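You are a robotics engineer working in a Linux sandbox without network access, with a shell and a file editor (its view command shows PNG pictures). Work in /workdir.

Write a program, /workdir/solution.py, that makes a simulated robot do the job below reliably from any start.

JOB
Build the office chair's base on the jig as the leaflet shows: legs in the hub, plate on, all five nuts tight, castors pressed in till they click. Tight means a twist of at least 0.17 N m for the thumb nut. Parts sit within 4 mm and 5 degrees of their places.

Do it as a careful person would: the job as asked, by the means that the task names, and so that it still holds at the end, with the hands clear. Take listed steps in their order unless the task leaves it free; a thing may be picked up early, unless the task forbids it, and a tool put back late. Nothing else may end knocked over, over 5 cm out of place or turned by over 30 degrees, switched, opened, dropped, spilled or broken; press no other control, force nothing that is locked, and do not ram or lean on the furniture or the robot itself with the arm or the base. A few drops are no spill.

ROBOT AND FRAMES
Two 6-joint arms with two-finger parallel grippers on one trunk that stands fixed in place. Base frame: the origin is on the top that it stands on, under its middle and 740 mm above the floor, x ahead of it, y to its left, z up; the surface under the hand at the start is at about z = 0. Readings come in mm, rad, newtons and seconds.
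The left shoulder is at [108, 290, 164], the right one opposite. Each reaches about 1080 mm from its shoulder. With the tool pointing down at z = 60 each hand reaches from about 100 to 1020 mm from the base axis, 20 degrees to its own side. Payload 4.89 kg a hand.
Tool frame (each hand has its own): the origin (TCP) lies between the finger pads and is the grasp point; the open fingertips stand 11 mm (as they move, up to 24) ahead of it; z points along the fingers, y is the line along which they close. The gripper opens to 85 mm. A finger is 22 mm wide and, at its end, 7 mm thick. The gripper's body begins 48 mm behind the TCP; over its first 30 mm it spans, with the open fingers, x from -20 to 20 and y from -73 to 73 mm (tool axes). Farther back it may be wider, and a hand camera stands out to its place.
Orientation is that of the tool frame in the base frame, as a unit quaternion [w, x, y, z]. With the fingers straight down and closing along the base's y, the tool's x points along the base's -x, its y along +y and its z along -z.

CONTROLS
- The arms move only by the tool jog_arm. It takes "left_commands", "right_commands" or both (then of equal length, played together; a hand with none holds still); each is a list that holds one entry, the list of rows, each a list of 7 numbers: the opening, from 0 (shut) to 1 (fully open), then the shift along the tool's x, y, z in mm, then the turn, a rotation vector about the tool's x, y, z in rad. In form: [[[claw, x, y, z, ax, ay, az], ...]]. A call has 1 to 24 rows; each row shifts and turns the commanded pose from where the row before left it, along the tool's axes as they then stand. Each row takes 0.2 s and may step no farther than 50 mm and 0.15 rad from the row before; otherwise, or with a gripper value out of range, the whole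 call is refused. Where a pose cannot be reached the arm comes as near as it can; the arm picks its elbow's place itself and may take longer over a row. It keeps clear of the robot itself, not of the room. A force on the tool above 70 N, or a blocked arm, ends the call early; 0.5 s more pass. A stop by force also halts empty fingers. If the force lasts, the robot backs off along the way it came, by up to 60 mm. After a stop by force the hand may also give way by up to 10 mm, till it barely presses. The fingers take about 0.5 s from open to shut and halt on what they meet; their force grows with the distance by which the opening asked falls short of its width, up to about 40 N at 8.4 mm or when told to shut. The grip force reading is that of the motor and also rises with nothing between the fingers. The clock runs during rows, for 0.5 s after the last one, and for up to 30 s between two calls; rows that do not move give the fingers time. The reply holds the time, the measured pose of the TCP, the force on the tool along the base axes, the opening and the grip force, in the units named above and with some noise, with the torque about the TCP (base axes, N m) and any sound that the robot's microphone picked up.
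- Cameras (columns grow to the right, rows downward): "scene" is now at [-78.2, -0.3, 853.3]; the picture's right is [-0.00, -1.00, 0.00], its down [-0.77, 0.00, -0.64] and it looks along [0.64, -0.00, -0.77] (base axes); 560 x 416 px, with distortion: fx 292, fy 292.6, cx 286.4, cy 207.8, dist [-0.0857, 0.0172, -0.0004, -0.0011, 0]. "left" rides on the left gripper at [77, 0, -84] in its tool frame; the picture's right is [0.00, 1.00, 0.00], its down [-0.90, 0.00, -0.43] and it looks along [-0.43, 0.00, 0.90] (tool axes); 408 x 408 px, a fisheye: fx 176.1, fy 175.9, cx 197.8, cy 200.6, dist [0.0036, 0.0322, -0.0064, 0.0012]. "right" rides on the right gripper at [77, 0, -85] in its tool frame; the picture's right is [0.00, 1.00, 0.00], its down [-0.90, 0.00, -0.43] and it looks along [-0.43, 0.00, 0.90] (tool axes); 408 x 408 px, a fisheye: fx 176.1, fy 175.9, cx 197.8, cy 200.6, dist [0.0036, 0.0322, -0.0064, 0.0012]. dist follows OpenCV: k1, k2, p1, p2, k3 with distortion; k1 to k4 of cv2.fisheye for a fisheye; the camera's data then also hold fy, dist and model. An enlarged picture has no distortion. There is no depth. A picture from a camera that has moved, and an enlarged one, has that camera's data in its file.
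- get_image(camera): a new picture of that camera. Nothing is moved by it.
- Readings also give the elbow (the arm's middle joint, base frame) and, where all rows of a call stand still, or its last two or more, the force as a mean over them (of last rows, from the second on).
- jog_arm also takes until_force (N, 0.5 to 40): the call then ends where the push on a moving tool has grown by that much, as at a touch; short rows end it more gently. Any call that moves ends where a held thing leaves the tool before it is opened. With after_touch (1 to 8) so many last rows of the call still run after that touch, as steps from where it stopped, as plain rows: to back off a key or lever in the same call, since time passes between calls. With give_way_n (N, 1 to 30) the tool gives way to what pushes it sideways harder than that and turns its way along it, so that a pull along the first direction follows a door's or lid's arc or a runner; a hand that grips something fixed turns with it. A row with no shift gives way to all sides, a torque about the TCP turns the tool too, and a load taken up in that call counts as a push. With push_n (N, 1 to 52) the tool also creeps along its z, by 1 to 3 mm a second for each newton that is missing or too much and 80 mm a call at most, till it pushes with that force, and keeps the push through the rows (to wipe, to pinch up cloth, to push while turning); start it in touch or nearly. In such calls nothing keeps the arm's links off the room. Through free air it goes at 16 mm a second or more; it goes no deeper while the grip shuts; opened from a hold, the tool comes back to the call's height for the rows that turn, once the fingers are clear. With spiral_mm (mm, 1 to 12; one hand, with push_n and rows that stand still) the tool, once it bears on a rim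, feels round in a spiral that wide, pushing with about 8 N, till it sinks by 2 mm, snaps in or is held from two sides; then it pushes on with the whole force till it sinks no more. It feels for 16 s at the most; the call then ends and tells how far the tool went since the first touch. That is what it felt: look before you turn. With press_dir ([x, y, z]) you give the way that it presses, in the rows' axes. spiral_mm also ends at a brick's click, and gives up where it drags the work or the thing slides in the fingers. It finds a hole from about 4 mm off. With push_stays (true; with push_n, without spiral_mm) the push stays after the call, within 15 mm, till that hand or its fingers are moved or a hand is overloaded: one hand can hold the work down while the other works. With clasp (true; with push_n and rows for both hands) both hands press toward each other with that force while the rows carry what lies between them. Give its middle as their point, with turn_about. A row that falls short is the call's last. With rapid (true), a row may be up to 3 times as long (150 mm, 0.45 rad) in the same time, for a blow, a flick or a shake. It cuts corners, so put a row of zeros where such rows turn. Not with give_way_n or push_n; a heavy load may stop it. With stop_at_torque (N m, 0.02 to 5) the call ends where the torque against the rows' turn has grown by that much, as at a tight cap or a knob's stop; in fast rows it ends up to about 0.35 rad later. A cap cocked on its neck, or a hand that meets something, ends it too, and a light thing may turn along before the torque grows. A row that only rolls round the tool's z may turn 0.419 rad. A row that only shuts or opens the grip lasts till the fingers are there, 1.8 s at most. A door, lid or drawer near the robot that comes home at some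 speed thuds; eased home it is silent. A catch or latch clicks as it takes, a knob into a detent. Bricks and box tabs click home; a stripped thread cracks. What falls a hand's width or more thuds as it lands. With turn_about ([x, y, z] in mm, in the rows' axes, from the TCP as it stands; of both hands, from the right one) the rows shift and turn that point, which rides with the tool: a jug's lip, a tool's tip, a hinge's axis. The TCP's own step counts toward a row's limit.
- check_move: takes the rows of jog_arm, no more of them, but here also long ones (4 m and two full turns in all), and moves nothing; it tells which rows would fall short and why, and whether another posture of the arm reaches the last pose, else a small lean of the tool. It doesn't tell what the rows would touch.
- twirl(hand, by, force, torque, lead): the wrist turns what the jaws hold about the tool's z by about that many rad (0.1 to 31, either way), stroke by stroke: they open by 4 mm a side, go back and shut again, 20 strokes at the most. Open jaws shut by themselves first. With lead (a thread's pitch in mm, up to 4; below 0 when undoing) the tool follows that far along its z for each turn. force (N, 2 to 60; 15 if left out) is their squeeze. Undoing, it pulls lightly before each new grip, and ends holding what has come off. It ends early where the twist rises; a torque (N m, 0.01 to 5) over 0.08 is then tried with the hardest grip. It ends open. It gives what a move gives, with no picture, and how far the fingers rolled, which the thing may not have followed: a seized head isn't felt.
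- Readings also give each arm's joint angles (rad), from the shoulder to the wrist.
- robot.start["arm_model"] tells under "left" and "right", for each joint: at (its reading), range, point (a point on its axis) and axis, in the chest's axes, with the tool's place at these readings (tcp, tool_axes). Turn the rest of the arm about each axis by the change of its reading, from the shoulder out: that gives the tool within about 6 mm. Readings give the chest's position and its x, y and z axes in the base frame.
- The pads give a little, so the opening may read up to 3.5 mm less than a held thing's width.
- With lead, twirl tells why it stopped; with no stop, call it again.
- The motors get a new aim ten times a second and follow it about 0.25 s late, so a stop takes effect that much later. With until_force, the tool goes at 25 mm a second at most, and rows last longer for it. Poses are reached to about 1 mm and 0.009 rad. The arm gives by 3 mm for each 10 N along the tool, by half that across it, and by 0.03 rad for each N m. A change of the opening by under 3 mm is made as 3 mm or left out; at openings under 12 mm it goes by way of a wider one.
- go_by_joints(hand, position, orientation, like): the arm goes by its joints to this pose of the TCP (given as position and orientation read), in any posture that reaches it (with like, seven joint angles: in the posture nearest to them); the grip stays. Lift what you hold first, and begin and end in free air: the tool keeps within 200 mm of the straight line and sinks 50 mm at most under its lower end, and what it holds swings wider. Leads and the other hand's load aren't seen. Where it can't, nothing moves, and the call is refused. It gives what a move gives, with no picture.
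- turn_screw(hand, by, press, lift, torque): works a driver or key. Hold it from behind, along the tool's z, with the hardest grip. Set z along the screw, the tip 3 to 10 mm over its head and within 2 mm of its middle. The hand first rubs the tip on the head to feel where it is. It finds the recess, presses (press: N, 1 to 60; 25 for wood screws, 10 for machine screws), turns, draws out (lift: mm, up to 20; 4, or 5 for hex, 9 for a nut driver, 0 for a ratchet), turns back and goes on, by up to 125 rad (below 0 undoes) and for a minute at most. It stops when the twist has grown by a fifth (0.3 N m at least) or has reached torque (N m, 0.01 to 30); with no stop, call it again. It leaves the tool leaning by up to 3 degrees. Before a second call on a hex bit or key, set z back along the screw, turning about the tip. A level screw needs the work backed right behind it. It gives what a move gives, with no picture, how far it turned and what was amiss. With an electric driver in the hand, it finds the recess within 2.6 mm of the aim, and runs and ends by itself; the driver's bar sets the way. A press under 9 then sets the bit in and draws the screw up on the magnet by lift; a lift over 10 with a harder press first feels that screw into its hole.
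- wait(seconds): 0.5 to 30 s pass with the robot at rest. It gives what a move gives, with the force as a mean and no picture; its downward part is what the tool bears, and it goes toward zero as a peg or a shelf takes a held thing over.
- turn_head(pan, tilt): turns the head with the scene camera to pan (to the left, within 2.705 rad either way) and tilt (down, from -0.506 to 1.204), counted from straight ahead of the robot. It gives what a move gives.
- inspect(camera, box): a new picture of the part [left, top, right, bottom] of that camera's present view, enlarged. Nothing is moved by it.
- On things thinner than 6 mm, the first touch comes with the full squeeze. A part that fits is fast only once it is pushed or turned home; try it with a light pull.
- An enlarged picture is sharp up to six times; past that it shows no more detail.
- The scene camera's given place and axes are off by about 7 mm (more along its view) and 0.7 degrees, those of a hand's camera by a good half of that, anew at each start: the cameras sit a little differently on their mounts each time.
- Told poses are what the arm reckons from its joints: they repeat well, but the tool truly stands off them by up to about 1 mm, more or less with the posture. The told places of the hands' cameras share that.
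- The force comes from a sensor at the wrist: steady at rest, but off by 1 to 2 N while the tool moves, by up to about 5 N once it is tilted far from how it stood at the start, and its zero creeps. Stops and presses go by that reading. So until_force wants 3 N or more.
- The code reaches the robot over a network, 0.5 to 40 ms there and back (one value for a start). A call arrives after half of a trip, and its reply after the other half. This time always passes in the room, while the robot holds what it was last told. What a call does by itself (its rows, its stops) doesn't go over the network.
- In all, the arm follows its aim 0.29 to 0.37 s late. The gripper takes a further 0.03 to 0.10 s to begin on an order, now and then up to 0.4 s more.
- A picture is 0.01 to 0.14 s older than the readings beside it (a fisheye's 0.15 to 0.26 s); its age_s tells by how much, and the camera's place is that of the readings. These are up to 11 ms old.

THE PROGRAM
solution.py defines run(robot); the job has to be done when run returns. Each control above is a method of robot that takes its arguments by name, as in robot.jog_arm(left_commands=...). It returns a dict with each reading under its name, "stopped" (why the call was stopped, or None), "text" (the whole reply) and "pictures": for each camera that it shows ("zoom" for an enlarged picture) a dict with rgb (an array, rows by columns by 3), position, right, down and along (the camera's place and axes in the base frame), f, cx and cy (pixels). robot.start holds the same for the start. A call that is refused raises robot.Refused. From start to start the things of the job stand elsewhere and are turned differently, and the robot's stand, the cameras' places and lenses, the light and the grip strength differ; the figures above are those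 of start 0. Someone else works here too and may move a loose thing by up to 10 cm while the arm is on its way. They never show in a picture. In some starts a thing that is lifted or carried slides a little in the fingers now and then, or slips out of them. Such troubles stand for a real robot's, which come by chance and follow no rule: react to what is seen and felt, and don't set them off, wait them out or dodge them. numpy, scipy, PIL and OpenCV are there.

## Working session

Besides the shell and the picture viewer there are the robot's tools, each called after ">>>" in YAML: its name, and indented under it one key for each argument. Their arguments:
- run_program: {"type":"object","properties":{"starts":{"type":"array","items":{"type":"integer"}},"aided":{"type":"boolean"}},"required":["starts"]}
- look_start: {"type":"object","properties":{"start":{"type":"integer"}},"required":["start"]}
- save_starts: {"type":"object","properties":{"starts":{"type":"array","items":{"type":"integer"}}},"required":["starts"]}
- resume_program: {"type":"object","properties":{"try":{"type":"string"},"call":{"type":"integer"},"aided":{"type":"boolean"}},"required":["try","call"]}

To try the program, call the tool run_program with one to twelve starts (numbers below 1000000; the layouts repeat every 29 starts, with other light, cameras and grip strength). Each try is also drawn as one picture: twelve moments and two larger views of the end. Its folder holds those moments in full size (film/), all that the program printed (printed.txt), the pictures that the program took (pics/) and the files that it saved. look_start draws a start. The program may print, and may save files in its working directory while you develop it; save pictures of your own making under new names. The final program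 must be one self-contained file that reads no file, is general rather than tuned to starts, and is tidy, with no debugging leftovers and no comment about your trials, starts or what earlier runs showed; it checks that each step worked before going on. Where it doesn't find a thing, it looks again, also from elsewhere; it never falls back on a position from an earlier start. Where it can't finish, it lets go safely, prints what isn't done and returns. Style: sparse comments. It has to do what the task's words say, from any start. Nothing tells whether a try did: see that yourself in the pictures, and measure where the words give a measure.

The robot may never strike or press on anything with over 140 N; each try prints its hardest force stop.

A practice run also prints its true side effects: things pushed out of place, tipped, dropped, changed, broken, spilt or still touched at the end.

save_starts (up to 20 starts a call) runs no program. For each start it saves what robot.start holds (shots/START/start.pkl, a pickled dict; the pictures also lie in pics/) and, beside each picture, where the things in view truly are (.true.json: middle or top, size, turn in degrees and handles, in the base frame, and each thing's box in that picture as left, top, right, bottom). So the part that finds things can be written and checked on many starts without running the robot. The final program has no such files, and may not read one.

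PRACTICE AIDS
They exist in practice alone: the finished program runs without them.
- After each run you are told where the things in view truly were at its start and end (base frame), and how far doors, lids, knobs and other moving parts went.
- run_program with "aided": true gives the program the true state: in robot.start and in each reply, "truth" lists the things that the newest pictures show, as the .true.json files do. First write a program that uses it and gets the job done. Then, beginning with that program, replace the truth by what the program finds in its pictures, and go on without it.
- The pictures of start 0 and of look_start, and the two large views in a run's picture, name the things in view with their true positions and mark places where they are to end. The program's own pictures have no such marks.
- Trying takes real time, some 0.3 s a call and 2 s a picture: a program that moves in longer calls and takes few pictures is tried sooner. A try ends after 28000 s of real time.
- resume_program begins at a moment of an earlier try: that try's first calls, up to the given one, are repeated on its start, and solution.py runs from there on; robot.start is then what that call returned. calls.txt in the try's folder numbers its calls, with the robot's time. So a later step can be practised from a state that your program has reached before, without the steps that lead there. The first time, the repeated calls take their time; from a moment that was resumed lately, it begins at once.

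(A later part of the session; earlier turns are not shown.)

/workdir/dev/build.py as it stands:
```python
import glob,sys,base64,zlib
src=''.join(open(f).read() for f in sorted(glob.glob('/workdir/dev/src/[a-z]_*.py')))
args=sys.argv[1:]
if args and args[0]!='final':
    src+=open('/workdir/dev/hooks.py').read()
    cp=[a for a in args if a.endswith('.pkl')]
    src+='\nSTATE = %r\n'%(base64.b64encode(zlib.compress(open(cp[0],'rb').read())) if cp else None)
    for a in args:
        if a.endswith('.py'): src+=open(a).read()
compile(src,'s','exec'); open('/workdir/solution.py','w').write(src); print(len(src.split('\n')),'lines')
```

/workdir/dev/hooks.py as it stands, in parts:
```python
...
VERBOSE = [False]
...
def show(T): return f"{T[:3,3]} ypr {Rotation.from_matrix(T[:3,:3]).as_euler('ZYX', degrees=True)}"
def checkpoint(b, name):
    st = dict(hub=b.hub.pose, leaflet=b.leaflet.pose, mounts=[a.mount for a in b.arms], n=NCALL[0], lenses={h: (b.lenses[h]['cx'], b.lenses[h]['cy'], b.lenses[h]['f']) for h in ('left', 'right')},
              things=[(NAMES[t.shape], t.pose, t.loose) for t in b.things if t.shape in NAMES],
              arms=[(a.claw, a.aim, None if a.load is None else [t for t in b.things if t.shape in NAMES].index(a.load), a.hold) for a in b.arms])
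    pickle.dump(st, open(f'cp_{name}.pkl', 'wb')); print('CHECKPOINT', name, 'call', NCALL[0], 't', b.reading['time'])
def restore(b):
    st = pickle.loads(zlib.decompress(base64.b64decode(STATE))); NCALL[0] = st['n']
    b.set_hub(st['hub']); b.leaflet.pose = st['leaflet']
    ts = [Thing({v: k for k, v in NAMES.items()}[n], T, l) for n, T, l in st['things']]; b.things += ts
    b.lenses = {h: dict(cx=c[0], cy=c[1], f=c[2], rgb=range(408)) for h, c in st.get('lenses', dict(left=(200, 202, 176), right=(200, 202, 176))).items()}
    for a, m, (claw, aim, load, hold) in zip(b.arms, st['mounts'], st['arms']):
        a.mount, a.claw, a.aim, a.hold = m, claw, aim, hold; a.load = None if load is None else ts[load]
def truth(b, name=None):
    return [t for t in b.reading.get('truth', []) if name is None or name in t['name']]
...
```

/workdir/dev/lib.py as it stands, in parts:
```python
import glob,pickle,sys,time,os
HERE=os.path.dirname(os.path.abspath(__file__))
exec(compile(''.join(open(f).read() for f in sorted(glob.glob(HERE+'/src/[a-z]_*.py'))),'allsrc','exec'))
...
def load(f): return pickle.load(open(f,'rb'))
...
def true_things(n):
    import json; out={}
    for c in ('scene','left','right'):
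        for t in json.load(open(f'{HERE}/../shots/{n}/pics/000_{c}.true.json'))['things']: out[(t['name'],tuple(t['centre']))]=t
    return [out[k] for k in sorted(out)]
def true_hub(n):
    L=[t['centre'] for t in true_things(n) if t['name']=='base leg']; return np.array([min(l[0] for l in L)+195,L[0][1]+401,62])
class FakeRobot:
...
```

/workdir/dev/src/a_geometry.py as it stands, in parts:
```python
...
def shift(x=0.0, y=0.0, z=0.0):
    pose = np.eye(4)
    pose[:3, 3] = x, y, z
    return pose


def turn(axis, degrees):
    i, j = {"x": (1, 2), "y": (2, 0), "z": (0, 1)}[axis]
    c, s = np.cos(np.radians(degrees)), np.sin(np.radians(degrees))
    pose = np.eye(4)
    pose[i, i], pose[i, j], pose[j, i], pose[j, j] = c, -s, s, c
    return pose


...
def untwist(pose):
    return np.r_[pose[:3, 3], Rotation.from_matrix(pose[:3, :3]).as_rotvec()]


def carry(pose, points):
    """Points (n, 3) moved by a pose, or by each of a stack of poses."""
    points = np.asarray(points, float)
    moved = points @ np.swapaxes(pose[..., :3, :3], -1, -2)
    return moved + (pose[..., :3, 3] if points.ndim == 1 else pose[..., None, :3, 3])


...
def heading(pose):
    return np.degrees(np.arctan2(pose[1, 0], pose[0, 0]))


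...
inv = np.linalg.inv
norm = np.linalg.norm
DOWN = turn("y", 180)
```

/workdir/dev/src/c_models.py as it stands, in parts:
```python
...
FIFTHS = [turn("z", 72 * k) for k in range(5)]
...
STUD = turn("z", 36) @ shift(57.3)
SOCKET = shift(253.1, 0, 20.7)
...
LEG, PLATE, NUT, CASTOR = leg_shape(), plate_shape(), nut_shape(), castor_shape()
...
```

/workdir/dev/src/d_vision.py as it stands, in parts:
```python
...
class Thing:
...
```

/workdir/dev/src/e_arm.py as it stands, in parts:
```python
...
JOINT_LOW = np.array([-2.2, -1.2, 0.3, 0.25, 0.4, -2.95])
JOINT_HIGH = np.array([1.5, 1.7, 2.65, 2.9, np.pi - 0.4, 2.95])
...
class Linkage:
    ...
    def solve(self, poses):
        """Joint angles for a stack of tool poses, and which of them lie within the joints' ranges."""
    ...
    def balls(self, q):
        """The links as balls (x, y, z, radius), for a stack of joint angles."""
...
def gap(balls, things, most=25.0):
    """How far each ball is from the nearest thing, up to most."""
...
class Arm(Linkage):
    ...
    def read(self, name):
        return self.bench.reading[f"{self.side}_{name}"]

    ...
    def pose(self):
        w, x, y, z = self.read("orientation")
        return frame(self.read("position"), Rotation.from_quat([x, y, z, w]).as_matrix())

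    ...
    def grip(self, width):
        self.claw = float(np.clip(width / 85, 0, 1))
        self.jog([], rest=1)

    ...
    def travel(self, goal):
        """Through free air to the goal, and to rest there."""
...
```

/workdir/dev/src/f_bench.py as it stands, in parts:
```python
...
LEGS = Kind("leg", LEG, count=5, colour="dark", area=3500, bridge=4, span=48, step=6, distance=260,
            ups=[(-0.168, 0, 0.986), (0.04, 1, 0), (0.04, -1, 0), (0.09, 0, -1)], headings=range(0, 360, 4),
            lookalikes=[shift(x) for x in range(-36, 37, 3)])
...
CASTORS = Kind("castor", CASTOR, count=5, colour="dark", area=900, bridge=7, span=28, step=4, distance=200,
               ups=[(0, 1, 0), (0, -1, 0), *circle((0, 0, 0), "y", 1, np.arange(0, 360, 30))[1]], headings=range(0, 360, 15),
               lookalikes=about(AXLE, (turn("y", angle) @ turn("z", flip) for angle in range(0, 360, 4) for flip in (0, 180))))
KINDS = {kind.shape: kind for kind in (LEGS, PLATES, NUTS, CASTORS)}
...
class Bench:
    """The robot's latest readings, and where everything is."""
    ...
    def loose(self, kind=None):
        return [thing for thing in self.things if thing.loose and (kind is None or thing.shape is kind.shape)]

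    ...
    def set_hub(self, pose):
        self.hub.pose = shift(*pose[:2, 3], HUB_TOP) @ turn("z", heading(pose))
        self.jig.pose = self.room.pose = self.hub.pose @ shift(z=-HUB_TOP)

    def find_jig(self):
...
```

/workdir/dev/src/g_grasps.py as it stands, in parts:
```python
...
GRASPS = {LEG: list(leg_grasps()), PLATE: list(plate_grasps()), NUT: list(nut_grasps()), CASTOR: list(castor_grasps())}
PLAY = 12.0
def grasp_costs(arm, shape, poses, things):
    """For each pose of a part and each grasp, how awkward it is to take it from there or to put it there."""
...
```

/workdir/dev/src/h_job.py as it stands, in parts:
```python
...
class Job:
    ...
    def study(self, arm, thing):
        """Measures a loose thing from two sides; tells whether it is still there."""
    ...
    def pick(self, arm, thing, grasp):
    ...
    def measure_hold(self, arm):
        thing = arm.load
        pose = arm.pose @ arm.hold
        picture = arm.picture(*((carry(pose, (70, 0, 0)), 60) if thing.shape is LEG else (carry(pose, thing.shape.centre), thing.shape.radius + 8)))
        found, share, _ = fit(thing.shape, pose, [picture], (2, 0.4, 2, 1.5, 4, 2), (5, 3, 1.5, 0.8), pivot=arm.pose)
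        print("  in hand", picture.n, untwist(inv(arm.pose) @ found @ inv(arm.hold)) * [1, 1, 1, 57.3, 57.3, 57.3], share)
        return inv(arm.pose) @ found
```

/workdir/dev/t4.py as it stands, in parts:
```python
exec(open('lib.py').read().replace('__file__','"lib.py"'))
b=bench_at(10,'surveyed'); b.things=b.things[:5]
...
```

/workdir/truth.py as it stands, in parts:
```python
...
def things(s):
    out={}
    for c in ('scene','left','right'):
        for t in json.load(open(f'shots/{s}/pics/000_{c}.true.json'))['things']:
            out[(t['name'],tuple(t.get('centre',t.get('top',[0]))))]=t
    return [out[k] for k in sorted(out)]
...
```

```bash
cd /workdir/dev; cat > mk_layouts.py <<'E'
exec(open('lib.py').read().replace('__file__','"lib.py"'))
out={}
for n in range(18):
    b=Bench(FakeRobot(n)); b.find_jig(); out[n]=b.leaflet.pose
pickle.dump(out,open('leaflets.pkl','wb'))
E
python3 mk_layouts.py; cat >> lib.py <<'E'
def true_bench(n):
    b=Bench(FakeRobot(n)); b.set_hub(shift(*true_hub(n))); b.leaflet.pose=load(HERE+'/leaflets.pkl')[n]
    for t in true_things(n):
        c=shift(*t['centre'])@turn('z',t['yaw'])
        if 'leg' in t['name']: sh,T=LEG,shift(t['centre'][0],t['centre'][1]-151,53.3)@turn('z',90)@turn('y',9.7)
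        elif 'plate' in t['name']: sh,T=PLATE,c@turn('z',-18)@shift(z=-8.5)
        elif 'nut' in t['name']: sh,T=NUT,c@shift(z=-10.5)
        else: sh=CASTOR; T=c@(turn('x',90) if t['tilt']>60 else turn('y',t['tilt']))@shift(*-CASTOR.centre)
        b.things.append(Thing(sh,T,True))
    return b
E
cat > t5.py <<'E'
exec(open('lib.py').read().replace('__file__','"lib.py"'))
def f(x): return '  - ' if x==np.inf else f'{x:4.1f}'
for n in range(18):
    b=true_bench(n); H=b.hub.pose; fixed=b.things[:5]; t0=time.time()
    legs=[Thing(LEG,H@k) for k in FIFTHS]; pl=[Thing(PLATE,H)]
    line=f'{n:2} {true_hub(n)[:2]} '
    def best(sh,goals,things,final=True):
        G=np.array([g.cost if g.final or not final else np.inf for g in GRASPS[sh]])
        return [f((grasp_costs(a,sh,goals,things)+G).min()) for a in b.arms]
    line+='leg '+' '.join(best(LEG,[H@k],fixed)[1] for k in FIFTHS)
    line+=' |pl '+'/'.join(best(PLATE,[H@k for k in FIFTHS],fixed+legs))
    line+=' |nut '+' '.join('/'.join(best(NUT,[H@k@STUD@shift(z=2)],fixed+legs+pl)) for k in FIFTHS)
    line+=' |cas '+' '.join('/'.join(best(CASTOR,[H@k@SOCKET],fixed+legs+pl)) for k in FIFTHS)
    print(line)
    print('      pick',' '.join(KINDS[t.shape].name[:2]+'/'.join(best(t.shape,[t.pose],b.things,False)) for t in b.loose() if t.shape is not LEG), 'legs',' '.join(best(LEG,[t.pose],b.things)[1] for t in b.loose(LEGS)))
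E
python3 t5.py
```

```text
 0 [665.  95.] leg  1.2  1.5  0.8  2.8  0.8 |pl  0.9/ 0.9 |nut  0.8/ 0.8  0.8/ 0.8  0.8/ 0.8  0.8/ 0.8  0.8/ 0.8 |cas   - /  -   0.8/  -   0.8/ 0.8  0.8/ 0.8  1.3/ 0.8
      pick cl 1.3/  -  th 1.0/ 1.0 th 1.0/  -  th 1.0/  -  th 1.0/  -  th 2.3/  -  ca 2.1/ 2.5 ca 2.0/  -  ca 2.0/  -  ca 2.1/  -  ca  - /  -  legs  1.0  1.0  1.0  1.0  1.0
 1 [615. -55.] leg  0.8  0.8  0.8  1.8  0.8 |pl  0.9/ 0.9 |nut  0.8/ 0.8  0.8/ 0.8  0.8/ 0.8  0.8/ 0.8  0.8/ 0.8 |cas  2.1/  -   0.8/ 1.3  0.8/ 0.8  0.8/ 0.8  2.1/ 0.8
      pick cl 1.3/  -  th 1.0/ 1.7 th 1.0/ 1.0 th  - /  -  th 1.0/  -  th 1.0/  -  ca 2.0/ 2.0 ca 2.0/ 2.0 ca  - /  -  ca 2.4/  -  ca  - /  -  legs  1.0  1.1  2.7   -    - 
 2 [615.  45.] leg  0.8  0.8  0.8  2.8  0.8 |pl  0.9/ 0.9 |nut  0.8/ 0.8  0.8/ 0.8  0.8/ 0.8  0.8/ 0.8  0.8/ 0.8 |cas  2.1/ 6.8  0.8/ 2.1  0.8/ 0.8  0.8/ 0.8  1.3/ 0.8
      pick cl 1.3/  -  th 1.0/ 1.0 th 1.3/ 1.4 th 1.0/ 1.0 th 1.0/  -  th 1.0/  -  ca 4.2/ 4.2 ca 2.0/  -  ca 3.0/ 3.0 ca 2.0/  -  ca 2.0/  -  legs  1.0  1.0  1.0  1.0  1.0
 3 [665.  45.] leg  0.8  0.8  0.8  2.8  0.8 |pl  0.9/ 0.9 |nut  0.8/ 0.8  0.8/ 0.8  0.8/ 0.8  0.8/ 0.8  0.8/ 0.8 |cas   - /  -   0.8/ 3.1  0.8/ 0.8  0.8/ 0.8   - / 0.8
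      pick cl 1.3/  -  th 1.7/ 1.7 th 1.0/ 1.0 th 1.0/  -  th 1.0/  -  th 4.1/  -  ca 2.0/  -  ca 3.0/ 3.0 ca  - /  -  ca 2.0/  -  ca 2.0/  -  legs  1.0  1.0  1.0  1.0  1.0
 4 [715.  -5.] leg  1.2  0.8  0.8  2.2  0.8 |pl  0.9/ 0.9 |nut  0.8/ 0.8  0.8/ 0.8  0.8/ 0.8  0.8/ 0.8  0.8/ 0.8 |cas   - /  -   0.8/ 3.6  0.8/ 0.8  0.8/ 0.8   - / 0.8
      pick cl 1.3/  -  th 1.0/ 1.0 th 1.0/ 1.0 th 2.3/ 2.3 th 1.0/  -  th 1.7/  -  ca 2.0/ 5.3 ca 2.0/ 2.6 ca 2.0/  -  ca  - /  -  ca 2.6/  -  legs  1.0  1.0  1.0  1.0  1.0
 5 [665. -55.] leg  0.8  0.8  0.8  1.8  0.8 |pl  0.9/ 0.9 |nut  0.8/ 0.8  0.8/ 0.8  0.8/ 0.8  0.8/ 0.8  0.8/ 0.8 |cas   - /  -   0.8/ 2.1  0.8/ 0.8  0.8/ 0.8   - / 0.8
      pick cl 1.3/  -  th 1.0/ 1.0 th 1.0/ 1.7 th 1.0/ 1.0 th 1.0/ 1.7 th 1.0/  -  ca 2.1/  -  ca 2.0/ 2.1 ca  - /  -  ca 2.0/  -  ca 2.0/  -  legs  1.0  1.0  1.0  1.0  1.4
 6 [765.  -5.] leg  1.4  1.2  0.8  1.8  0.8 |pl  0.9/ 0.9 |nut  0.8/ 0.8  0.8/ 0.8  0.8/ 0.8  0.8/ 0.8  0.8/ 0.8 |cas   - /  -   0.8/  -   0.8/ 0.8  0.8/ 0.8   - / 0.8
      pick cl 1.3/  -  th 1.0/ 1.7 th 1.0/ 2.5 th 1.0/  -  th 1.0/ 1.7 th 1.0/  -  ca 2.0/  -  ca 2.0/ 2.0 ca 2.0/  -  ca 3.2/  -  ca 2.1/  -  legs  1.0  1.0  1.0  1.0  1.0
 7 [765.  -5.] leg  1.2  1.2  0.8  1.8  0.8 |pl  0.9/ 0.9 |nut  0.8/ 0.8  0.8/ 0.8  0.8/ 0.8  0.8/ 0.8  0.8/ 0.8 |cas   - /  -   0.8/  -   0.8/ 0.8  0.8/ 0.8   - / 0.8
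      pick cl 1.3/  -  th 1.0/ 1.7 th 1.0/  -  th 1.0/  -  th 1.0/ 1.7 th 1.7/  -  ca 2.0/ 2.0 ca 2.0/  -  ca 2.0/  -  ca 6.1/  -  ca 2.0/  -  legs  1.0  1.0  1.0  1.0  1.0
 8 [665. -55.] leg  1.0  0.8  0.8  1.8  0.8 |pl  0.9/ 0.9 |nut  0.8/ 0.8  0.8/ 0.8  0.8/ 0.8  0.8/ 0.8  0.8/ 0.8 |cas   - /  -   0.8/ 2.1  0.8/ 0.8  0.8/ 0.8   - / 0.8
      pick cl 1.3/  -  th 1.0/ 1.0 th  - /  -  th 4.3/ 4.3 th 1.0/  -  th 1.0/ 1.7 ca 3.0/ 2.7 ca 2.0/ 2.5 ca 2.0/  -  ca 2.0/  -  ca 2.0/  -  legs  1.0  1.0  1.0  1.0   - 
 9 [715.  45.] leg  1.2  1.2  0.8  2.8  0.8 |pl  0.9/ 0.9 |nut  0.8/ 0.8  0.8/ 0.8  0.8/ 0.8  0.8/ 0.8  0.8/ 0.8 |cas   - /  -   0.8/  -   0.8/ 0.8  0.8/ 0.8  2.1/ 0.8
      pick cl 1.3/  -  th 1.0/ 1.0 th 1.0/ 1.0 th 1.0/  -  th 1.0/  -  th 1.0/ 3.2 ca 2.0/  -  ca  - /  -  ca 3.0/  -  ca  - /  -  ca  - /  -  legs  1.0  1.0  1.0  1.0  1.0
10 [665.  45.] leg  0.8  0.8  0.8  2.8  0.8 |pl  0.9/ 0.9 |nut  0.8/ 0.8  0.8/ 0.8  0.8/ 0.8  0.8/ 0.8  0.8/ 0.8 |cas  5.1/ 2.1  0.8/ 3.1  0.8/ 0.8  0.8/ 0.8  2.1/ 0.8
      pick cl  - /  -  th 1.0/  -  th 1.0/ 2.3 th 1.0/  -  th 1.0/  -  th 1.0/  -  ca 2.0/ 2.0 ca 1.5/ 1.5 ca  - /  -  ca 1.5/  -  ca  - /  -  legs  1.0  1.0  1.0  1.0  1.0
11 [665.  45.] leg  1.2  0.8  0.8  2.8  0.8 |pl  0.9/ 0.9 |nut  0.8/ 0.8  0.8/ 0.8  0.8/ 0.8  0.8/ 0.8  0.8/ 0.8 |cas   - /  -   0.8/  -   0.8/ 0.8  0.8/ 0.8  2.1/ 0.8
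      pick cl 1.3/  -  th 1.0/  -  th 1.0/  -  th 1.0/  -  th 1.0/  -  th 1.0/ 4.6 ca 2.0/ 2.0 ca 1.0/ 1.0 ca 2.0/ 2.8 ca 2.0/  -  ca  - /  -  legs  1.0  1.0  1.0  1.0  1.0
12 [ 715. -105.] leg  0.8  0.8  0.8  1.8  0.8 |pl  0.9/ 0.9 |nut  0.8/ 0.8  0.8/ 0.8  0.8/ 0.8  0.8/ 0.8   - / 0.8 |cas   - / 3.1  0.8/ 1.3  0.8/ 0.8  0.8/ 0.8   - / 0.8
      pick cl 1.3/  -  th 1.0/ 1.7 th 1.0/ 1.7 th 1.0/ 2.5 th 1.0/ 1.7 th 1.0/  -  ca 2.0/ 2.0 ca 2.4/ 2.4 ca  - /  -  ca 2.0/  -  ca  - /  -  legs  1.0  1.0  1.0  1.0  1.0
13 [ 615. -105.] leg  0.8  0.8  0.8  1.8  0.8 |pl  0.9/ 0.9 |nut  0.8/ 0.8  0.8/ 0.8  0.8/ 0.8  0.8/ 0.8  0.8/ 0.8 |cas  2.1/  -   0.8/ 1.3  0.8/ 0.8  0.8/ 0.8   - / 0.8
      pick cl 1.3/  -  th 1.0/ 1.7 th 1.0/ 1.0 th 1.0/ 1.0 th 1.0/ 2.5 th 1.0/  -  ca 2.5/ 2.5 ca 2.0/ 2.1 ca 2.3/ 2.3 ca 3.0/ 3.0 ca 3.0/  -  legs  2.6  3.4   -    -    - 
14 [665.  45.] leg  1.2  0.8  0.8  2.8  0.8 |pl  0.9/ 0.9 |nut  0.8/ 0.8  0.8/ 0.8  0.8/ 0.8  0.8/ 0.8  0.8/ 0.8 |cas   - /  -   0.8/  -   0.8/ 0.8  0.8/ 0.8  2.1/ 0.8
      pick cl 1.3/  -  th 1.0/  -  th 1.0/ 1.7 th 1.0/  -  th 1.0/ 1.7 th 1.0/  -  ca 2.1/ 2.0 ca 2.0/ 2.0 ca 2.0/  -  ca 2.0/  -  ca  - /  -  legs  1.0  1.0  1.0  1.0  1.0
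15 [615.  -5.] leg  0.8  0.8  0.8  2.8  0.8 |pl  0.9/ 0.9 |nut  0.8/ 0.8  0.8/ 0.8  0.8/ 0.8  0.8/ 0.8  0.8/ 0.8 |cas  2.7/  -   0.8/ 2.1  0.8/ 0.8  0.8/ 0.8  2.1/ 0.8
      pick cl 1.3/  -  th 1.7/ 1.7 th 1.7/ 1.9 th 1.0/ 1.7 th 1.0/  -  th 2.0/ 2.3 ca 2.0/ 2.0 ca 3.0/ 3.0 ca 2.0/  -  ca  - /  -  ca 2.0/  -  legs  1.0  1.0  1.0  1.0  1.0
16 [665.  -5.] leg  1.2  0.8  0.8  2.8  0.8 |pl  0.9/ 0.9 |nut  0.8/ 0.8  0.8/ 0.8  0.8/ 0.8  0.8/ 0.8  0.8/ 0.8 |cas   - /  -   0.8/ 6.1  0.8/ 0.8  0.8/ 0.8  4.8/ 0.8
      pick cl 1.3/  -  th 1.0/ 1.7 th 1.0/  -  th 1.0/ 1.7 th 1.0/  -  th 1.0/  -  ca  - /  -  ca 2.0/ 2.0 ca 2.0/  -  ca 2.0/  -  ca  - /  -  legs  1.0  1.0  1.0  1.0  1.0
17 [715.  45.] leg  1.2  1.2  0.8  2.8  0.8 |pl  0.9/ 0.9 |nut  0.8/ 0.8  0.8/ 0.8  0.8/ 0.8  0.8/ 0.8  0.8/ 0.8 |cas   - /  -   0.8/  -   0.8/ 0.8  0.8/ 0.8   - / 0.8
      pick cl 1.3/  -  th 1.0/ 1.0 th 1.0/ 1.7 th 1.0/  -  th  - /  -  th 1.0/  -  ca 2.0/  -  ca 1.5/ 1.5 ca 3.0/  -  ca  - /  -  ca 2.0/  -  legs  1.0  1.0  1.0  1.0  1.0
```

```bash
cd /workdir/dev; cat > t6.py <<'E'
exec(open('lib.py').read().replace('__file__','"lib.py"'))
dirs=[(t,a) for t in range(0,85,5) for a in range(-180,180,10)]
for n in range(18):
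    b=true_bench(n); H=b.hub.pose; fixed=b.things[:5]+[Thing(LEG,H@k) for k in FIFTHS]
    P=carry(H@SOCKET,(10,0,42)); line=f'{n:2} {true_hub(n)[:2]} leaf {b.leaflet.pose[:2,3].round()} {heading(b.leaflet.pose):4.0f} '
    for arm in b.arms:
        T=np.array([shift(*P)@turn('z',a)@turn('y',-t)@DOWN for t,a in dirs]); q,ok=arm.solve(T); ok=np.all((q[:,:5]>JOINT_LOW[:5])&(q[:,:5]<JOINT_HIGH[:5]),axis=1)
        B=arm.balls(q); g=gap(B.reshape(-1,4),fixed,80.).reshape(B.shape[:2]).min(1); g[~ok]=-99
        k=np.argmax(g); D=np.array(dirs); rad=np.where((D[:,1]==0),g,-99); k0=np.argmax(rad)
        good=g>8; kk=np.argmin(np.where(good,D[:,0],999))
        line+=f'| {arm.side} best {g[k]:4.0f} at {dirs[k]} radial {rad[k0]:4.0f} at {dirs[k0][0]} least tilt {dirs[kk] if good.any() else None}'.ljust(72)
    print(line)
E
python3 t6.py
```

```text
 0 [665.  95.] leaf [388.  58.]   -4 | left best    7 at (40, -10) radial    6 at 40 least tilt None         | right best   32 at (65, 80) radial  -19 at 40 least tilt (35, 60)     
 1 [615. -55.] leaf [ 348. -149.]    0 | left best   80 at (20, -80) radial   80 at 30 least tilt (15, -60)    | right best   -3 at (40, 0) radial   -3 at 40 least tilt None          
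 2 [615.  45.] leaf [390.  -0.]   -0 | left best   26 at (40, -20) radial   23 at 40 least tilt (20, -50)    | right best    9 at (40, 20) radial    8 at 45 least tilt (40, 10)     
 3 [665.  45.] leaf [388.  71.]   16 | left best  -15 at (65, -80) radial  -33 at 45 least tilt None         | right best   27 at (65, 90) radial    2 at 45 least tilt (35, 30)     
 4 [715.  -5.] leaf [449.  -1.]    3 | left best   -1 at (65, -80) radial  -33 at 50 least tilt None         | right best   -6 at (70, 80) radial  -23 at 50 least tilt None         
 5 [665. -55.] leaf [388. -57.]   -0 | left best   34 at (65, -90) radial  -14 at 45 least tilt (35, -70)    | right best   -5 at (40, 10) radial   -6 at 40 least tilt None         
 6 [765.  -5.] leaf [506. -32.]   -2 | left best   -4 at (65, -50) radial  -46 at 60 least tilt None         | right best  -40 at (60, 50) radial  -52 at 55 least tilt None         
 7 [765.  -5.] leaf [516.  -8.]   -3 | left best  -32 at (65, -50) radial  -54 at 60 least tilt None         | right best  -26 at (65, 50) radial  -49 at 60 least tilt None         
 8 [665. -55.] leaf [385. -62.]   -1 | left best   40 at (65, -90) radial  -10 at 45 least tilt (30, -60)    | right best   -8 at (45, 0) radial   -8 at 45 least tilt None          
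 9 [715.  45.] leaf [481.  21.]    7 | left best    3 at (65, -80) radial   -9 at 45 least tilt None         | right best  -12 at (50, 20) radial  -38 at 50 least tilt None         
10 [665.  45.] leaf [413. 116.]   -1 | left best    9 at (40, -10) radial    9 at 45 least tilt (40, -10)    | right best   80 at (40, 50) radial   40 at 40 least tilt (25, 0)      
11 [665.  45.] leaf [394.  44.]   -1 | left best   -0 at (40, -20) radial   -3 at 40 least tilt None         | right best   31 at (70, 80) radial  -15 at 45 least tilt (35, 40)     
12 [ 715. -105.] leaf [ 491. -150.]   -0 | left best   39 at (55, -50) radial  -99 at 0 least tilt (45, -30)     | right best   25 at (45, 10) radial   22 at 45 least tilt (30, 10)     
13 [ 615. -105.] leaf [ 368. -124.]   -6 | left best   78 at (65, -90) radial   25 at 40 least tilt (20, -50)    | right best   -0 at (40, -10) radial   -2 at 40 least tilt None        
14 [665.  45.] leaf [397.  24.]   -0 | left best   -1 at (40, -20) radial   -3 at 45 least tilt None         | right best   10 at (70, 80) radial  -23 at 45 least tilt (65, 90)     
15 [615.  -5.] leaf [365. -34.]    0 | left best   37 at (65, -90) radial   14 at 40 least tilt (20, -70)    | right best    1 at (40, 0) radial    1 at 40 least tilt None          
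16 [665.  -5.] leaf [386.  -4.]   -1 | left best    3 at (70, -80) radial  -16 at 45 least tilt None         | right best    2 at (70, 80) radial  -19 at 45 least tilt None         
17 [715.  45.] leaf [433.   8.]    6 | left best   15 at (65, -80) radial  -23 at 45 least tilt (55, -80)    | right best  -25 at (70, 70) radial  -41 at 45 least tilt None         
```

```bash
cd /workdir/dev; cat > e3.py <<'E'
def best_direct(b, arms, thing, goals, final=True, only=None):
    others = [t for t in b.things if t is not thing]; best = (np.inf,)
    for arm in arms:
        c0 = grasp_costs(arm, thing.shape, [thing.pose], b.things)[0]; c1 = grasp_costs(arm, thing.shape, goals, others)
        c = c0 + c1 + [g.cost if (g.final or not final) and (only is None or only(g)) else np.inf for g in GRASPS[thing.shape]]
        k, g = np.unravel_index(np.argmin(c), c.shape)
        if c[k, g] < best[0]: best = (c[k, g], arm, GRASPS[thing.shape][g], goals[k])
    print('plan', best[0], best[1].side, show(best[2].pose), 'goal', show(best[3])); return best[1:]
DEG = [1, 1, 1, 57.3, 57.3, 57.3]
def near(b, name, p): return [(t['centre'], t['yaw'], t['tilt']) for t in truth(b, name) if norm(np.array(t['centre'][:2]) - p[:2]) < 70]
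E
cat > e4.py <<'E'
def run(robot):
    j = Job(robot); b = j.bench; restore(b); arm = b.left
    thing = min(b.loose(CASTORS), key=lambda t: norm(t.centre - (680, 543, 24)))
    print(j.study(arm, thing))
    seat = b.hub.pose @ FIFTHS[3] @ SOCKET
    arm, grasp, goal = best_direct(b, [arm], thing, [seat @ turn('z', a) for a in range(0, 360, 30)], False)
    VERBOSE[0] = True
    j.pick(arm, thing, grasp); j.measure_hold(arm); print(near(b, 'castor', arm.pose[:3, 3]))
    arm.travel(shift(z=40) @ goal @ inv(arm.hold))
    j.measure_hold(arm); print(near(b, 'castor', goal[:3, 3]), 'expected', carry(arm.pose @ arm.hold, CASTOR.centre)); checkpoint(b, 'over')
    arm.line(shift(z=26) @ goal @ inv(arm.hold), rest=1)
    for z in (22, 19, 16, 13, 10, 8, 6, 4, 2, 0):
        s = arm.line(shift(z=z) @ goal @ inv(arm.hold), stride=1.5, rest=2, until_force=5)
        print('   depth', untwist(inv(goal) @ arm.pose @ arm.hold) * DEG)
        if s: break
    checkpoint(b, 'in')
    for i in range(12):
        s = arm.line(shift(z=-2) @ arm.aim, rest=2); print('   depth', untwist(inv(goal) @ arm.pose @ arm.hold) * DEG)
        if arm.read('ft_force')[2] > 45: break
    j.measure_hold(arm); print(near(b, 'castor', goal[:3, 3]))
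    arm.line(shift(z=2) @ arm.pose, rest=2)
    arm.grip(grasp.width + PLAY); arm.load = None; thing.pose = goal
    arm.line(arm.aim @ shift(z=-60)); VERBOSE[0] = False
    j.study(arm, thing); print('castor now', show(inv(goal) @ thing.pose), near(b, 'castor', goal[:3, 3])); checkpoint(b, 'done')
E
python3 build.py e3.py e4.py ../runs/011*/cp_two.pkl
```

```text
1156 lines
```

>>> resume_program:
  try: "011_start0"
  call: 112
  aided: true

```text
start 0: the program ran to its end; ended at 265 s after 40 calls; force stops 0; side effects: none; picture: runs/012_start0/film.png
truly, at the start (base frame, mm): base leg middle [790.0, -306.0, 17.0], turned 90.0 degrees; base leg middle [710.0, -306.0, 17.0], turned 90.0 degrees; base leg middle [630.0, -306.0, 17.0], turned 90.0 degrees; base leg middle [550.0, -306.0, 17.0], turned 90.0 degrees; base leg middle [470.0, -306.0, 17.0], turned 90.0 degrees; clamp plate middle [833.0, 612.0, 9.0], turned 4.0 degrees; twin-wheel castor middle [876.0, 476.0, 24.0], turned -68.0 degrees; thumb nut middle [632.0, 356.0, 11.0], turned -167.0 degrees; twin-wheel castor middle [308.0, 387.0, 24.0], turned -107.0 degrees; thumb nut middle [466.0, 577.0, 11.0], turned -141.0 degrees; twin-wheel castor middle [802.0, 313.0, 24.0], turned 127.0 degrees; thumb nut middle [502.0, 526.0, 11.0], turned -102.0 degrees; twin-wheel castor middle [681.0, 544.0, 24.0], turned -8.0 degrees; thumb nut middle [691.0, 346.0, 11.0], turned 41.0 degrees; twin-wheel castor middle [557.0, 368.0, 24.0], turned -153.0 degrees; thumb nut middle [446.0, 341.0, 11.0], turned -142.0 degrees
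truly, at the end (base frame, mm): base leg middle [790.0, -306.0, 17.0], turned 90.0 degrees; base leg middle [710.0, -306.0, 17.0], turned 90.0 degrees; base leg middle [630.0, -306.0, 17.0], turned 90.0 degrees; base leg middle [540.0, 5.0, 51.0], turned -145.0 degrees; base leg middle [713.0, -53.0, 51.0], turned -72.0 degrees; clamp plate middle [833.0, 612.0, 9.0], turned 4.0 degrees; twin-wheel castor middle [876.0, 476.0, 24.0], turned -68.0 degrees; thumb nut middle [632.0, 356.0, 11.0], turned -167.0 degrees; twin-wheel castor middle [802.0, 313.0, 24.0], turned 127.0 degrees; twin-wheel castor middle [473.0, -70.0, 112.0], turned -53.0 degrees; thumb nut middle [691.0, 346.0, 11.0], turned 41.0 degrees; twin-wheel castor middle [557.0, 368.0, 24.0], turned -153.0 degrees; thumb nut middle [446.0, 341.0, 11.0], turned -142.0 degrees; leaflet middle [300.0, 73.0, 133.0], turned 85.0 degrees
] T=[0.05, -0.03, 0.14] w=57.1 g=39.9 []
   depth [ 0.27  0.98 22.5  -0.09  0.53 -0.17]
  #133 t=241.5 jog_arm {} p=[477.5, -66.8, 139.5] F=[-2.4, 1.2, 11.7] T=[0.12, 0.11, 0.17] w=57.1 g=39.5 []
   depth [ 0.17  0.93 22.37 -0.14  0.7  -0.13]
  #134 t=242.8 jog_arm {} p=[477.9, -66.9, 139.4] F=[-3.8, 1.6, 17.3] T=[0.19, 0.29, 0.17] w=57.1 g=40.0 []
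   depth [ 0.35  1.02 22.38 -0.38  0.94 -0.03]
  #135 t=244.0 jog_arm {} p=[477.8, -66.9, 139.5] F=[-2.6, 1.4, 19.9] T=[0.23, 0.26, 0.15] w=57.1 g=40.3 []
   depth [ 0.32  1.03 22.45 -0.24  0.89 -0.05]
  #136 t=245.3 jog_arm {} p=[478.0, -66.9, 139.4] F=[-3.1, 1.5, 25.4] T=[0.3, 0.36, 0.14] w=57.1 g=39.9 []
   depth [ 0.39  1.04 22.4  -0.48  0.97 -0.05]
  #137 t=246.6 jog_arm {} p=[478.4, -67.0, 139.4] F=[-3.7, 1.8, 30.5] T=[0.31, 0.53, 0.17] w=57.1 g=40.0 []
   depth [ 0.6   1.22 22.48 -0.58  1.16  0.03]
  #138 t=247.9 jog_arm {} p=[479.0, -68.1, 137.6] F=[-1.5, -1.9, 31.8] T=[0.18, 0.41, 0.22] w=57.5 g=39.6 []
   depth [ 2.18  0.92 20.5  -0.75  0.61  0.14]
  #139 t=249.1 jog_arm {} p=[479.8, -67.8, 136.8] F=[-0.6, -3.4, 36.1] T=[0.11, 0.42, 0.27] w=58.0 g=39.6 []
   depth [ 2.54  1.67 19.64 -0.82  0.41  0.22]
  #140 t=250.4 jog_arm {} p=[480.3, -68.4, 136.1] F=[0.4, -3.0, 38.5] T=[0.17, 0.46, 0.25] w=58.0 g=39.6 []
   depth [ 3.26  1.76 18.97 -0.79  0.51  0.18]
  #141 t=251.7 jog_arm {} p=[478.5, -66.5, 124.5] F=[0.9, 1.1, 12.1] T=[-0.03, -0.02, 0.14] w=58.8 g=39.6 []
   depth [ 0.75  1.9   7.24 -0.15  0.32 -0.09]
  #142 t=252.9 jog_arm {} p=[478.5, -66.5, 124.5] F=[1.1, 1.3, 17.1] T=[0.02, 0.0, 0.1] w=58.8 g=39.7 []
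   depth [ 0.77  1.95  7.22 -0.05  0.29 -0.08]
  #143 t=254.2 jog_arm {} p=[478.6, -66.6, 124.4] F=[0.0, 1.7, 22.6] T=[0.04, 0.07, 0.15] w=58.8 g=40.2 []
   depth [ 0.89  1.92  7.14 -0.15  0.32 -0.09]
  in hand 144 [ 1.78 -0.29  0.29 -0.16 -1.85 -0.3 ] 0.3372054398059845
[([473.0, -70.0, 112.0], -53.0, 5)]
  #145 t=255.5 jog_arm {} p=[478.5, -66.6, 124.4] F=[1.0, 1.2, 17.5] T=[0.04, 0.02, 0.11] w=58.8 g=40.2 []
  #146 t=257.4 jog_arm {} p=[478.6, -66.5, 124.3] F=[-0.3, 1.0, 0.5] T=[-0.03, -0.15, 0.13] w=69.5 g=0.0 []
  #147 t=258.9 jog_arm {} p=[511.1, -42.1, 160.2] F=[-0.4, 0.5, 0.2] T=[0.01, -0.13, 0.09] w=69.5 g=0.0 []
  recognise castor pic [150, 152] at [471.77 -70.26 101.7 ] -> [482.88 -66.16  35.16] [487.89 -76.35  60.32] ypr [-65.98  70.79 178.72] 0.33 -31 4.0s
castor now [ 34.44   9.45 -22.38] ypr [-12.02  70.79 178.72] [([473.0, -70.0, 112.0], -53.0, 5)]
CHECKPOINT done call 152 t 264.9
```

```bash
cd /workdir; cat runs/012*/printed.txt | sed "s/the commanded pose now.*//" | cut -c1-250
```

```text
  recognise castor pic [116, 118] at [679.64 543.14  24.87] -> [679.52 542.8   25.65] [662.44 564.49  25.57] ypr [-8.3  -0.13 89.89] 0.85 143 4.2s
True
plan 5.2619438926396445 left [20.    5.69 34.69] ypr [ 90.  45. 180.] goal [459.99 -54.06  82.7 ] ypr [-53.96   0.     0.  ]
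  #119 t=219.1 jog_arm {} p=[671.8, 485.9, 74.4] F=[1.6, 0.1, -0.4] T=[0.02, 0.19, 0.17] w=69.3 g=0.1 []
  last look 120 [-0.01 -0.08  0.39  0.   -0.   -0.  ] 0.9204825162887573
  #121 t=220.2 jog_arm {} p=[674.2, 503.2, 56.7] F=[2.1, 0.1, 0.0] T=[-0.02, 0.24, 0.21] w=69.3 g=0.1 []
  #122 t=222.5 jog_arm {'until_force': 8} p=[678.5, 527.7, 31.6] F=[1.8, 0.2, 0.1] T=[-0.02, 0.19, 0.19] w=69.3 g=0.1 []
  #123 t=224.2 jog_arm {} p=[678.6, 527.5, 31.9] F=[1.9, 0.5, 0.3] T=[-0.05, 0.21, 0.19] w=57.1 g=40.1 []
  gripped 57.1 57 [ 1.09  1.38  0.09  0.    0.   -0.  ]
  #124 t=225.9 jog_arm {} p=[678.7, 527.2, 96.4] F=[1.8, 0.3, -1.4] T=[0.02, 0.21, 0.19] w=57.1 g=39.8 []
  in hand 125 [-0.13 -0.98  0.51 -0.89  1.06 -1.71] 0.9205633997917175
[([681.0, 544.0, 88.0], -9.0, 90)]
  #126 t=231.6 jog_arm {} p=[508.0, 35.1, 192.0] F=[-0.1, 0.6, -0.6] T=[-0.03, -0.07, 0.07] w=57.1 g=39.8 []
  #127 t=234.9 jog_arm {} p=[477.1, -66.5, 156.5] F=[-0.2, 0.8, 0.0] T=[-0.02, -0.16, 0.11] w=57.1 g=40.0 []
  in hand 128 [-1.96 -0.28  0.62 -0.57 -0.16  0.08] 0.940536618232727
[([472.0, -71.0, 140.0], -54.0, 0)] expected [472.51 -69.76 140.78]
CHECKPOINT over call 128 t 234.9
  #129 t=236.0 jog_arm {} p=[476.9, -66.6, 142.8] F=[-0.4, 0.9, 0.2] T=[0.0, -0.2, 0.14] w=57.1 g=39.6 []
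  #130 t=237.7 jog_arm {'until_force': 5} p=[477.1, -66.8, 139.9] F=[-0.5, 0.4, 1.3] T=[-0.01, -0.15, 0.16] w=57.1 g=39.6 []
   depth [ 0.23  0.79 22.56  0.19  0.21 -0.08]
  #131 t=238.9 jog_arm {'until_force': 5} p=[477.3, -66.8, 139.8] F=[-0.4, 0.4, 1.0] T=[0.0, -0.17, 0.16] w=57.1 g=39.6 ["stopped in row 4 (left hand): the force on the tool changed by as much as was asked; 
   depth [ 0.24  0.84 22.55 -0.02  0.39 -0.12]
CHECKPOINT in call 131 t 238.9
  #132 t=240.2 jog_arm {} p=[477.5, -66.8, 139.7] F=[-1.1, 0.7, 6.0] T=[0.05, -0.03, 0.14] w=57.1 g=39.9 []
   depth [ 0.27  0.98 22.5  -0.09  0.53 -0.17]
  #133 t=241.5 jog_arm {} p=[477.5, -66.8, 139.5] F=[-2.4, 1.2, 11.7] T=[0.12, 0.11, 0.17] w=57.1 g=39.5 []
   depth [ 0.17  0.93 22.37 -0.14  0.7  -0.13]
  #134 t=242.8 jog_arm {} p=[477.9, -66.9, 139.4] F=[-3.8, 1.6, 17.3] T=[0.19, 0.29, 0.17] w=57.1 g=40.0 []
   depth [ 0.35  1.02 22.38 -0.38  0.94 -0.03]
  #135 t=244.0 jog_arm {} p=[477.8, -66.9, 139.5] F=[-2.6, 1.4, 19.9] T=[0.23, 0.26, 0.15] w=57.1 g=40.3 []
   depth [ 0.32  1.03 22.45 -0.24  0.89 -0.05]
  #136 t=245.3 jog_arm {} p=[478.0, -66.9, 139.4] F=[-3.1, 1.5, 25.4] T=[0.3, 0.36, 0.14] w=57.1 g=39.9 []
   depth [ 0.39  1.04 22.4  -0.48  0.97 -0.05]
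  #137 t=246.6 jog_arm {} p=[478.4, -67.0, 139.4] F=[-3.7, 1.8, 30.5] T=[0.31, 0.53, 0.17] w=57.1 g=40.0 []
   depth [ 0.6   1.22 22.48 -0.58  1.16  0.03]
  #138 t=247.9 jog_arm {} p=[479.0, -68.1, 137.6] F=[-1.5, -1.9, 31.8] T=[0.18, 0.41, 0.22] w=57.5 g=39.6 []
   depth [ 2.18  0.92 20.5  -0.75  0.61  0.14]
  #139 t=249.1 jog_arm {} p=[479.8, -67.8, 136.8] F=[-0.6, -3.4, 36.1] T=[0.11, 0.42, 0.27] w=58.0 g=39.6 []
   depth [ 2.54  1.67 19.64 -0.82  0.41  0.22]
  #140 t=250.4 jog_arm {} p=[480.3, -68.4, 136.1] F=[0.4, -3.0, 38.5] T=[0.17, 0.46, 0.25] w=58.0 g=39.6 []
   depth [ 3.26  1.76 18.97 -0.79  0.51  0.18]
  #141 t=251.7 jog_arm {} p=[478.5, -66.5, 124.5] F=[0.9, 1.1, 12.1] T=[-0.03, -0.02, 0.14] w=58.8 g=39.6 []
   depth [ 0.75  1.9   7.24 -0.15  0.32 -0.09]
  #142 t=252.9 jog_arm {} p=[478.5, -66.5, 124.5] F=[1.1, 1.3, 17.1] T=[0.02, 0.0, 0.1] w=58.8 g=39.7 []
   depth [ 0.77  1.95  7.22 -0.05  0.29 -0.08]
  #143 t=254.2 jog_arm {} p=[478.6, -66.6, 124.4] F=[0.0, 1.7, 22.6] T=[0.04, 0.07, 0.15] w=58.8 g=40.2 []
   depth [ 0.89  1.92  7.14 -0.15  0.32 -0.09]
  in hand 144 [ 1.78 -0.29  0.29 -0.16 -1.85 -0.3 ] 0.3372054398059845
[([473.0, -70.0, 112.0], -53.0, 5)]
  #145 t=255.5 jog_arm {} p=[478.5, -66.6, 124.4] F=[1.0, 1.2, 17.5] T=[0.04, 0.02, 0.11] w=58.8 g=40.2 []
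  #146 t=257.4 jog_arm {} p=[478.6, -66.5, 124.3] F=[-0.3, 1.0, 0.5] T=[-0.03, -0.15, 0.13] w=69.5 g=0.0 []
  #147 t=258.9 jog_arm {} p=[511.1, -42.1, 160.2] F=[-0.4, 0.5, 0.2] T=[0.01, -0.13, 0.09] w=69.5 g=0.0 []
  recognise castor pic [150, 152] at [471.77 -70.26 101.7 ] -> [482.88 -66.16  35.16] [487.89 -76.35  60.32] ypr [-65.98  70.79 178.72] 0.33 -31 4.0s
castor now [ 34.44   9.45 -22.38] ypr [-12.02  70.79 178.72] [([473.0, -70.0, 112.0], -53.0, 5)]
CHECKPOINT done call 152 t 264.9
```

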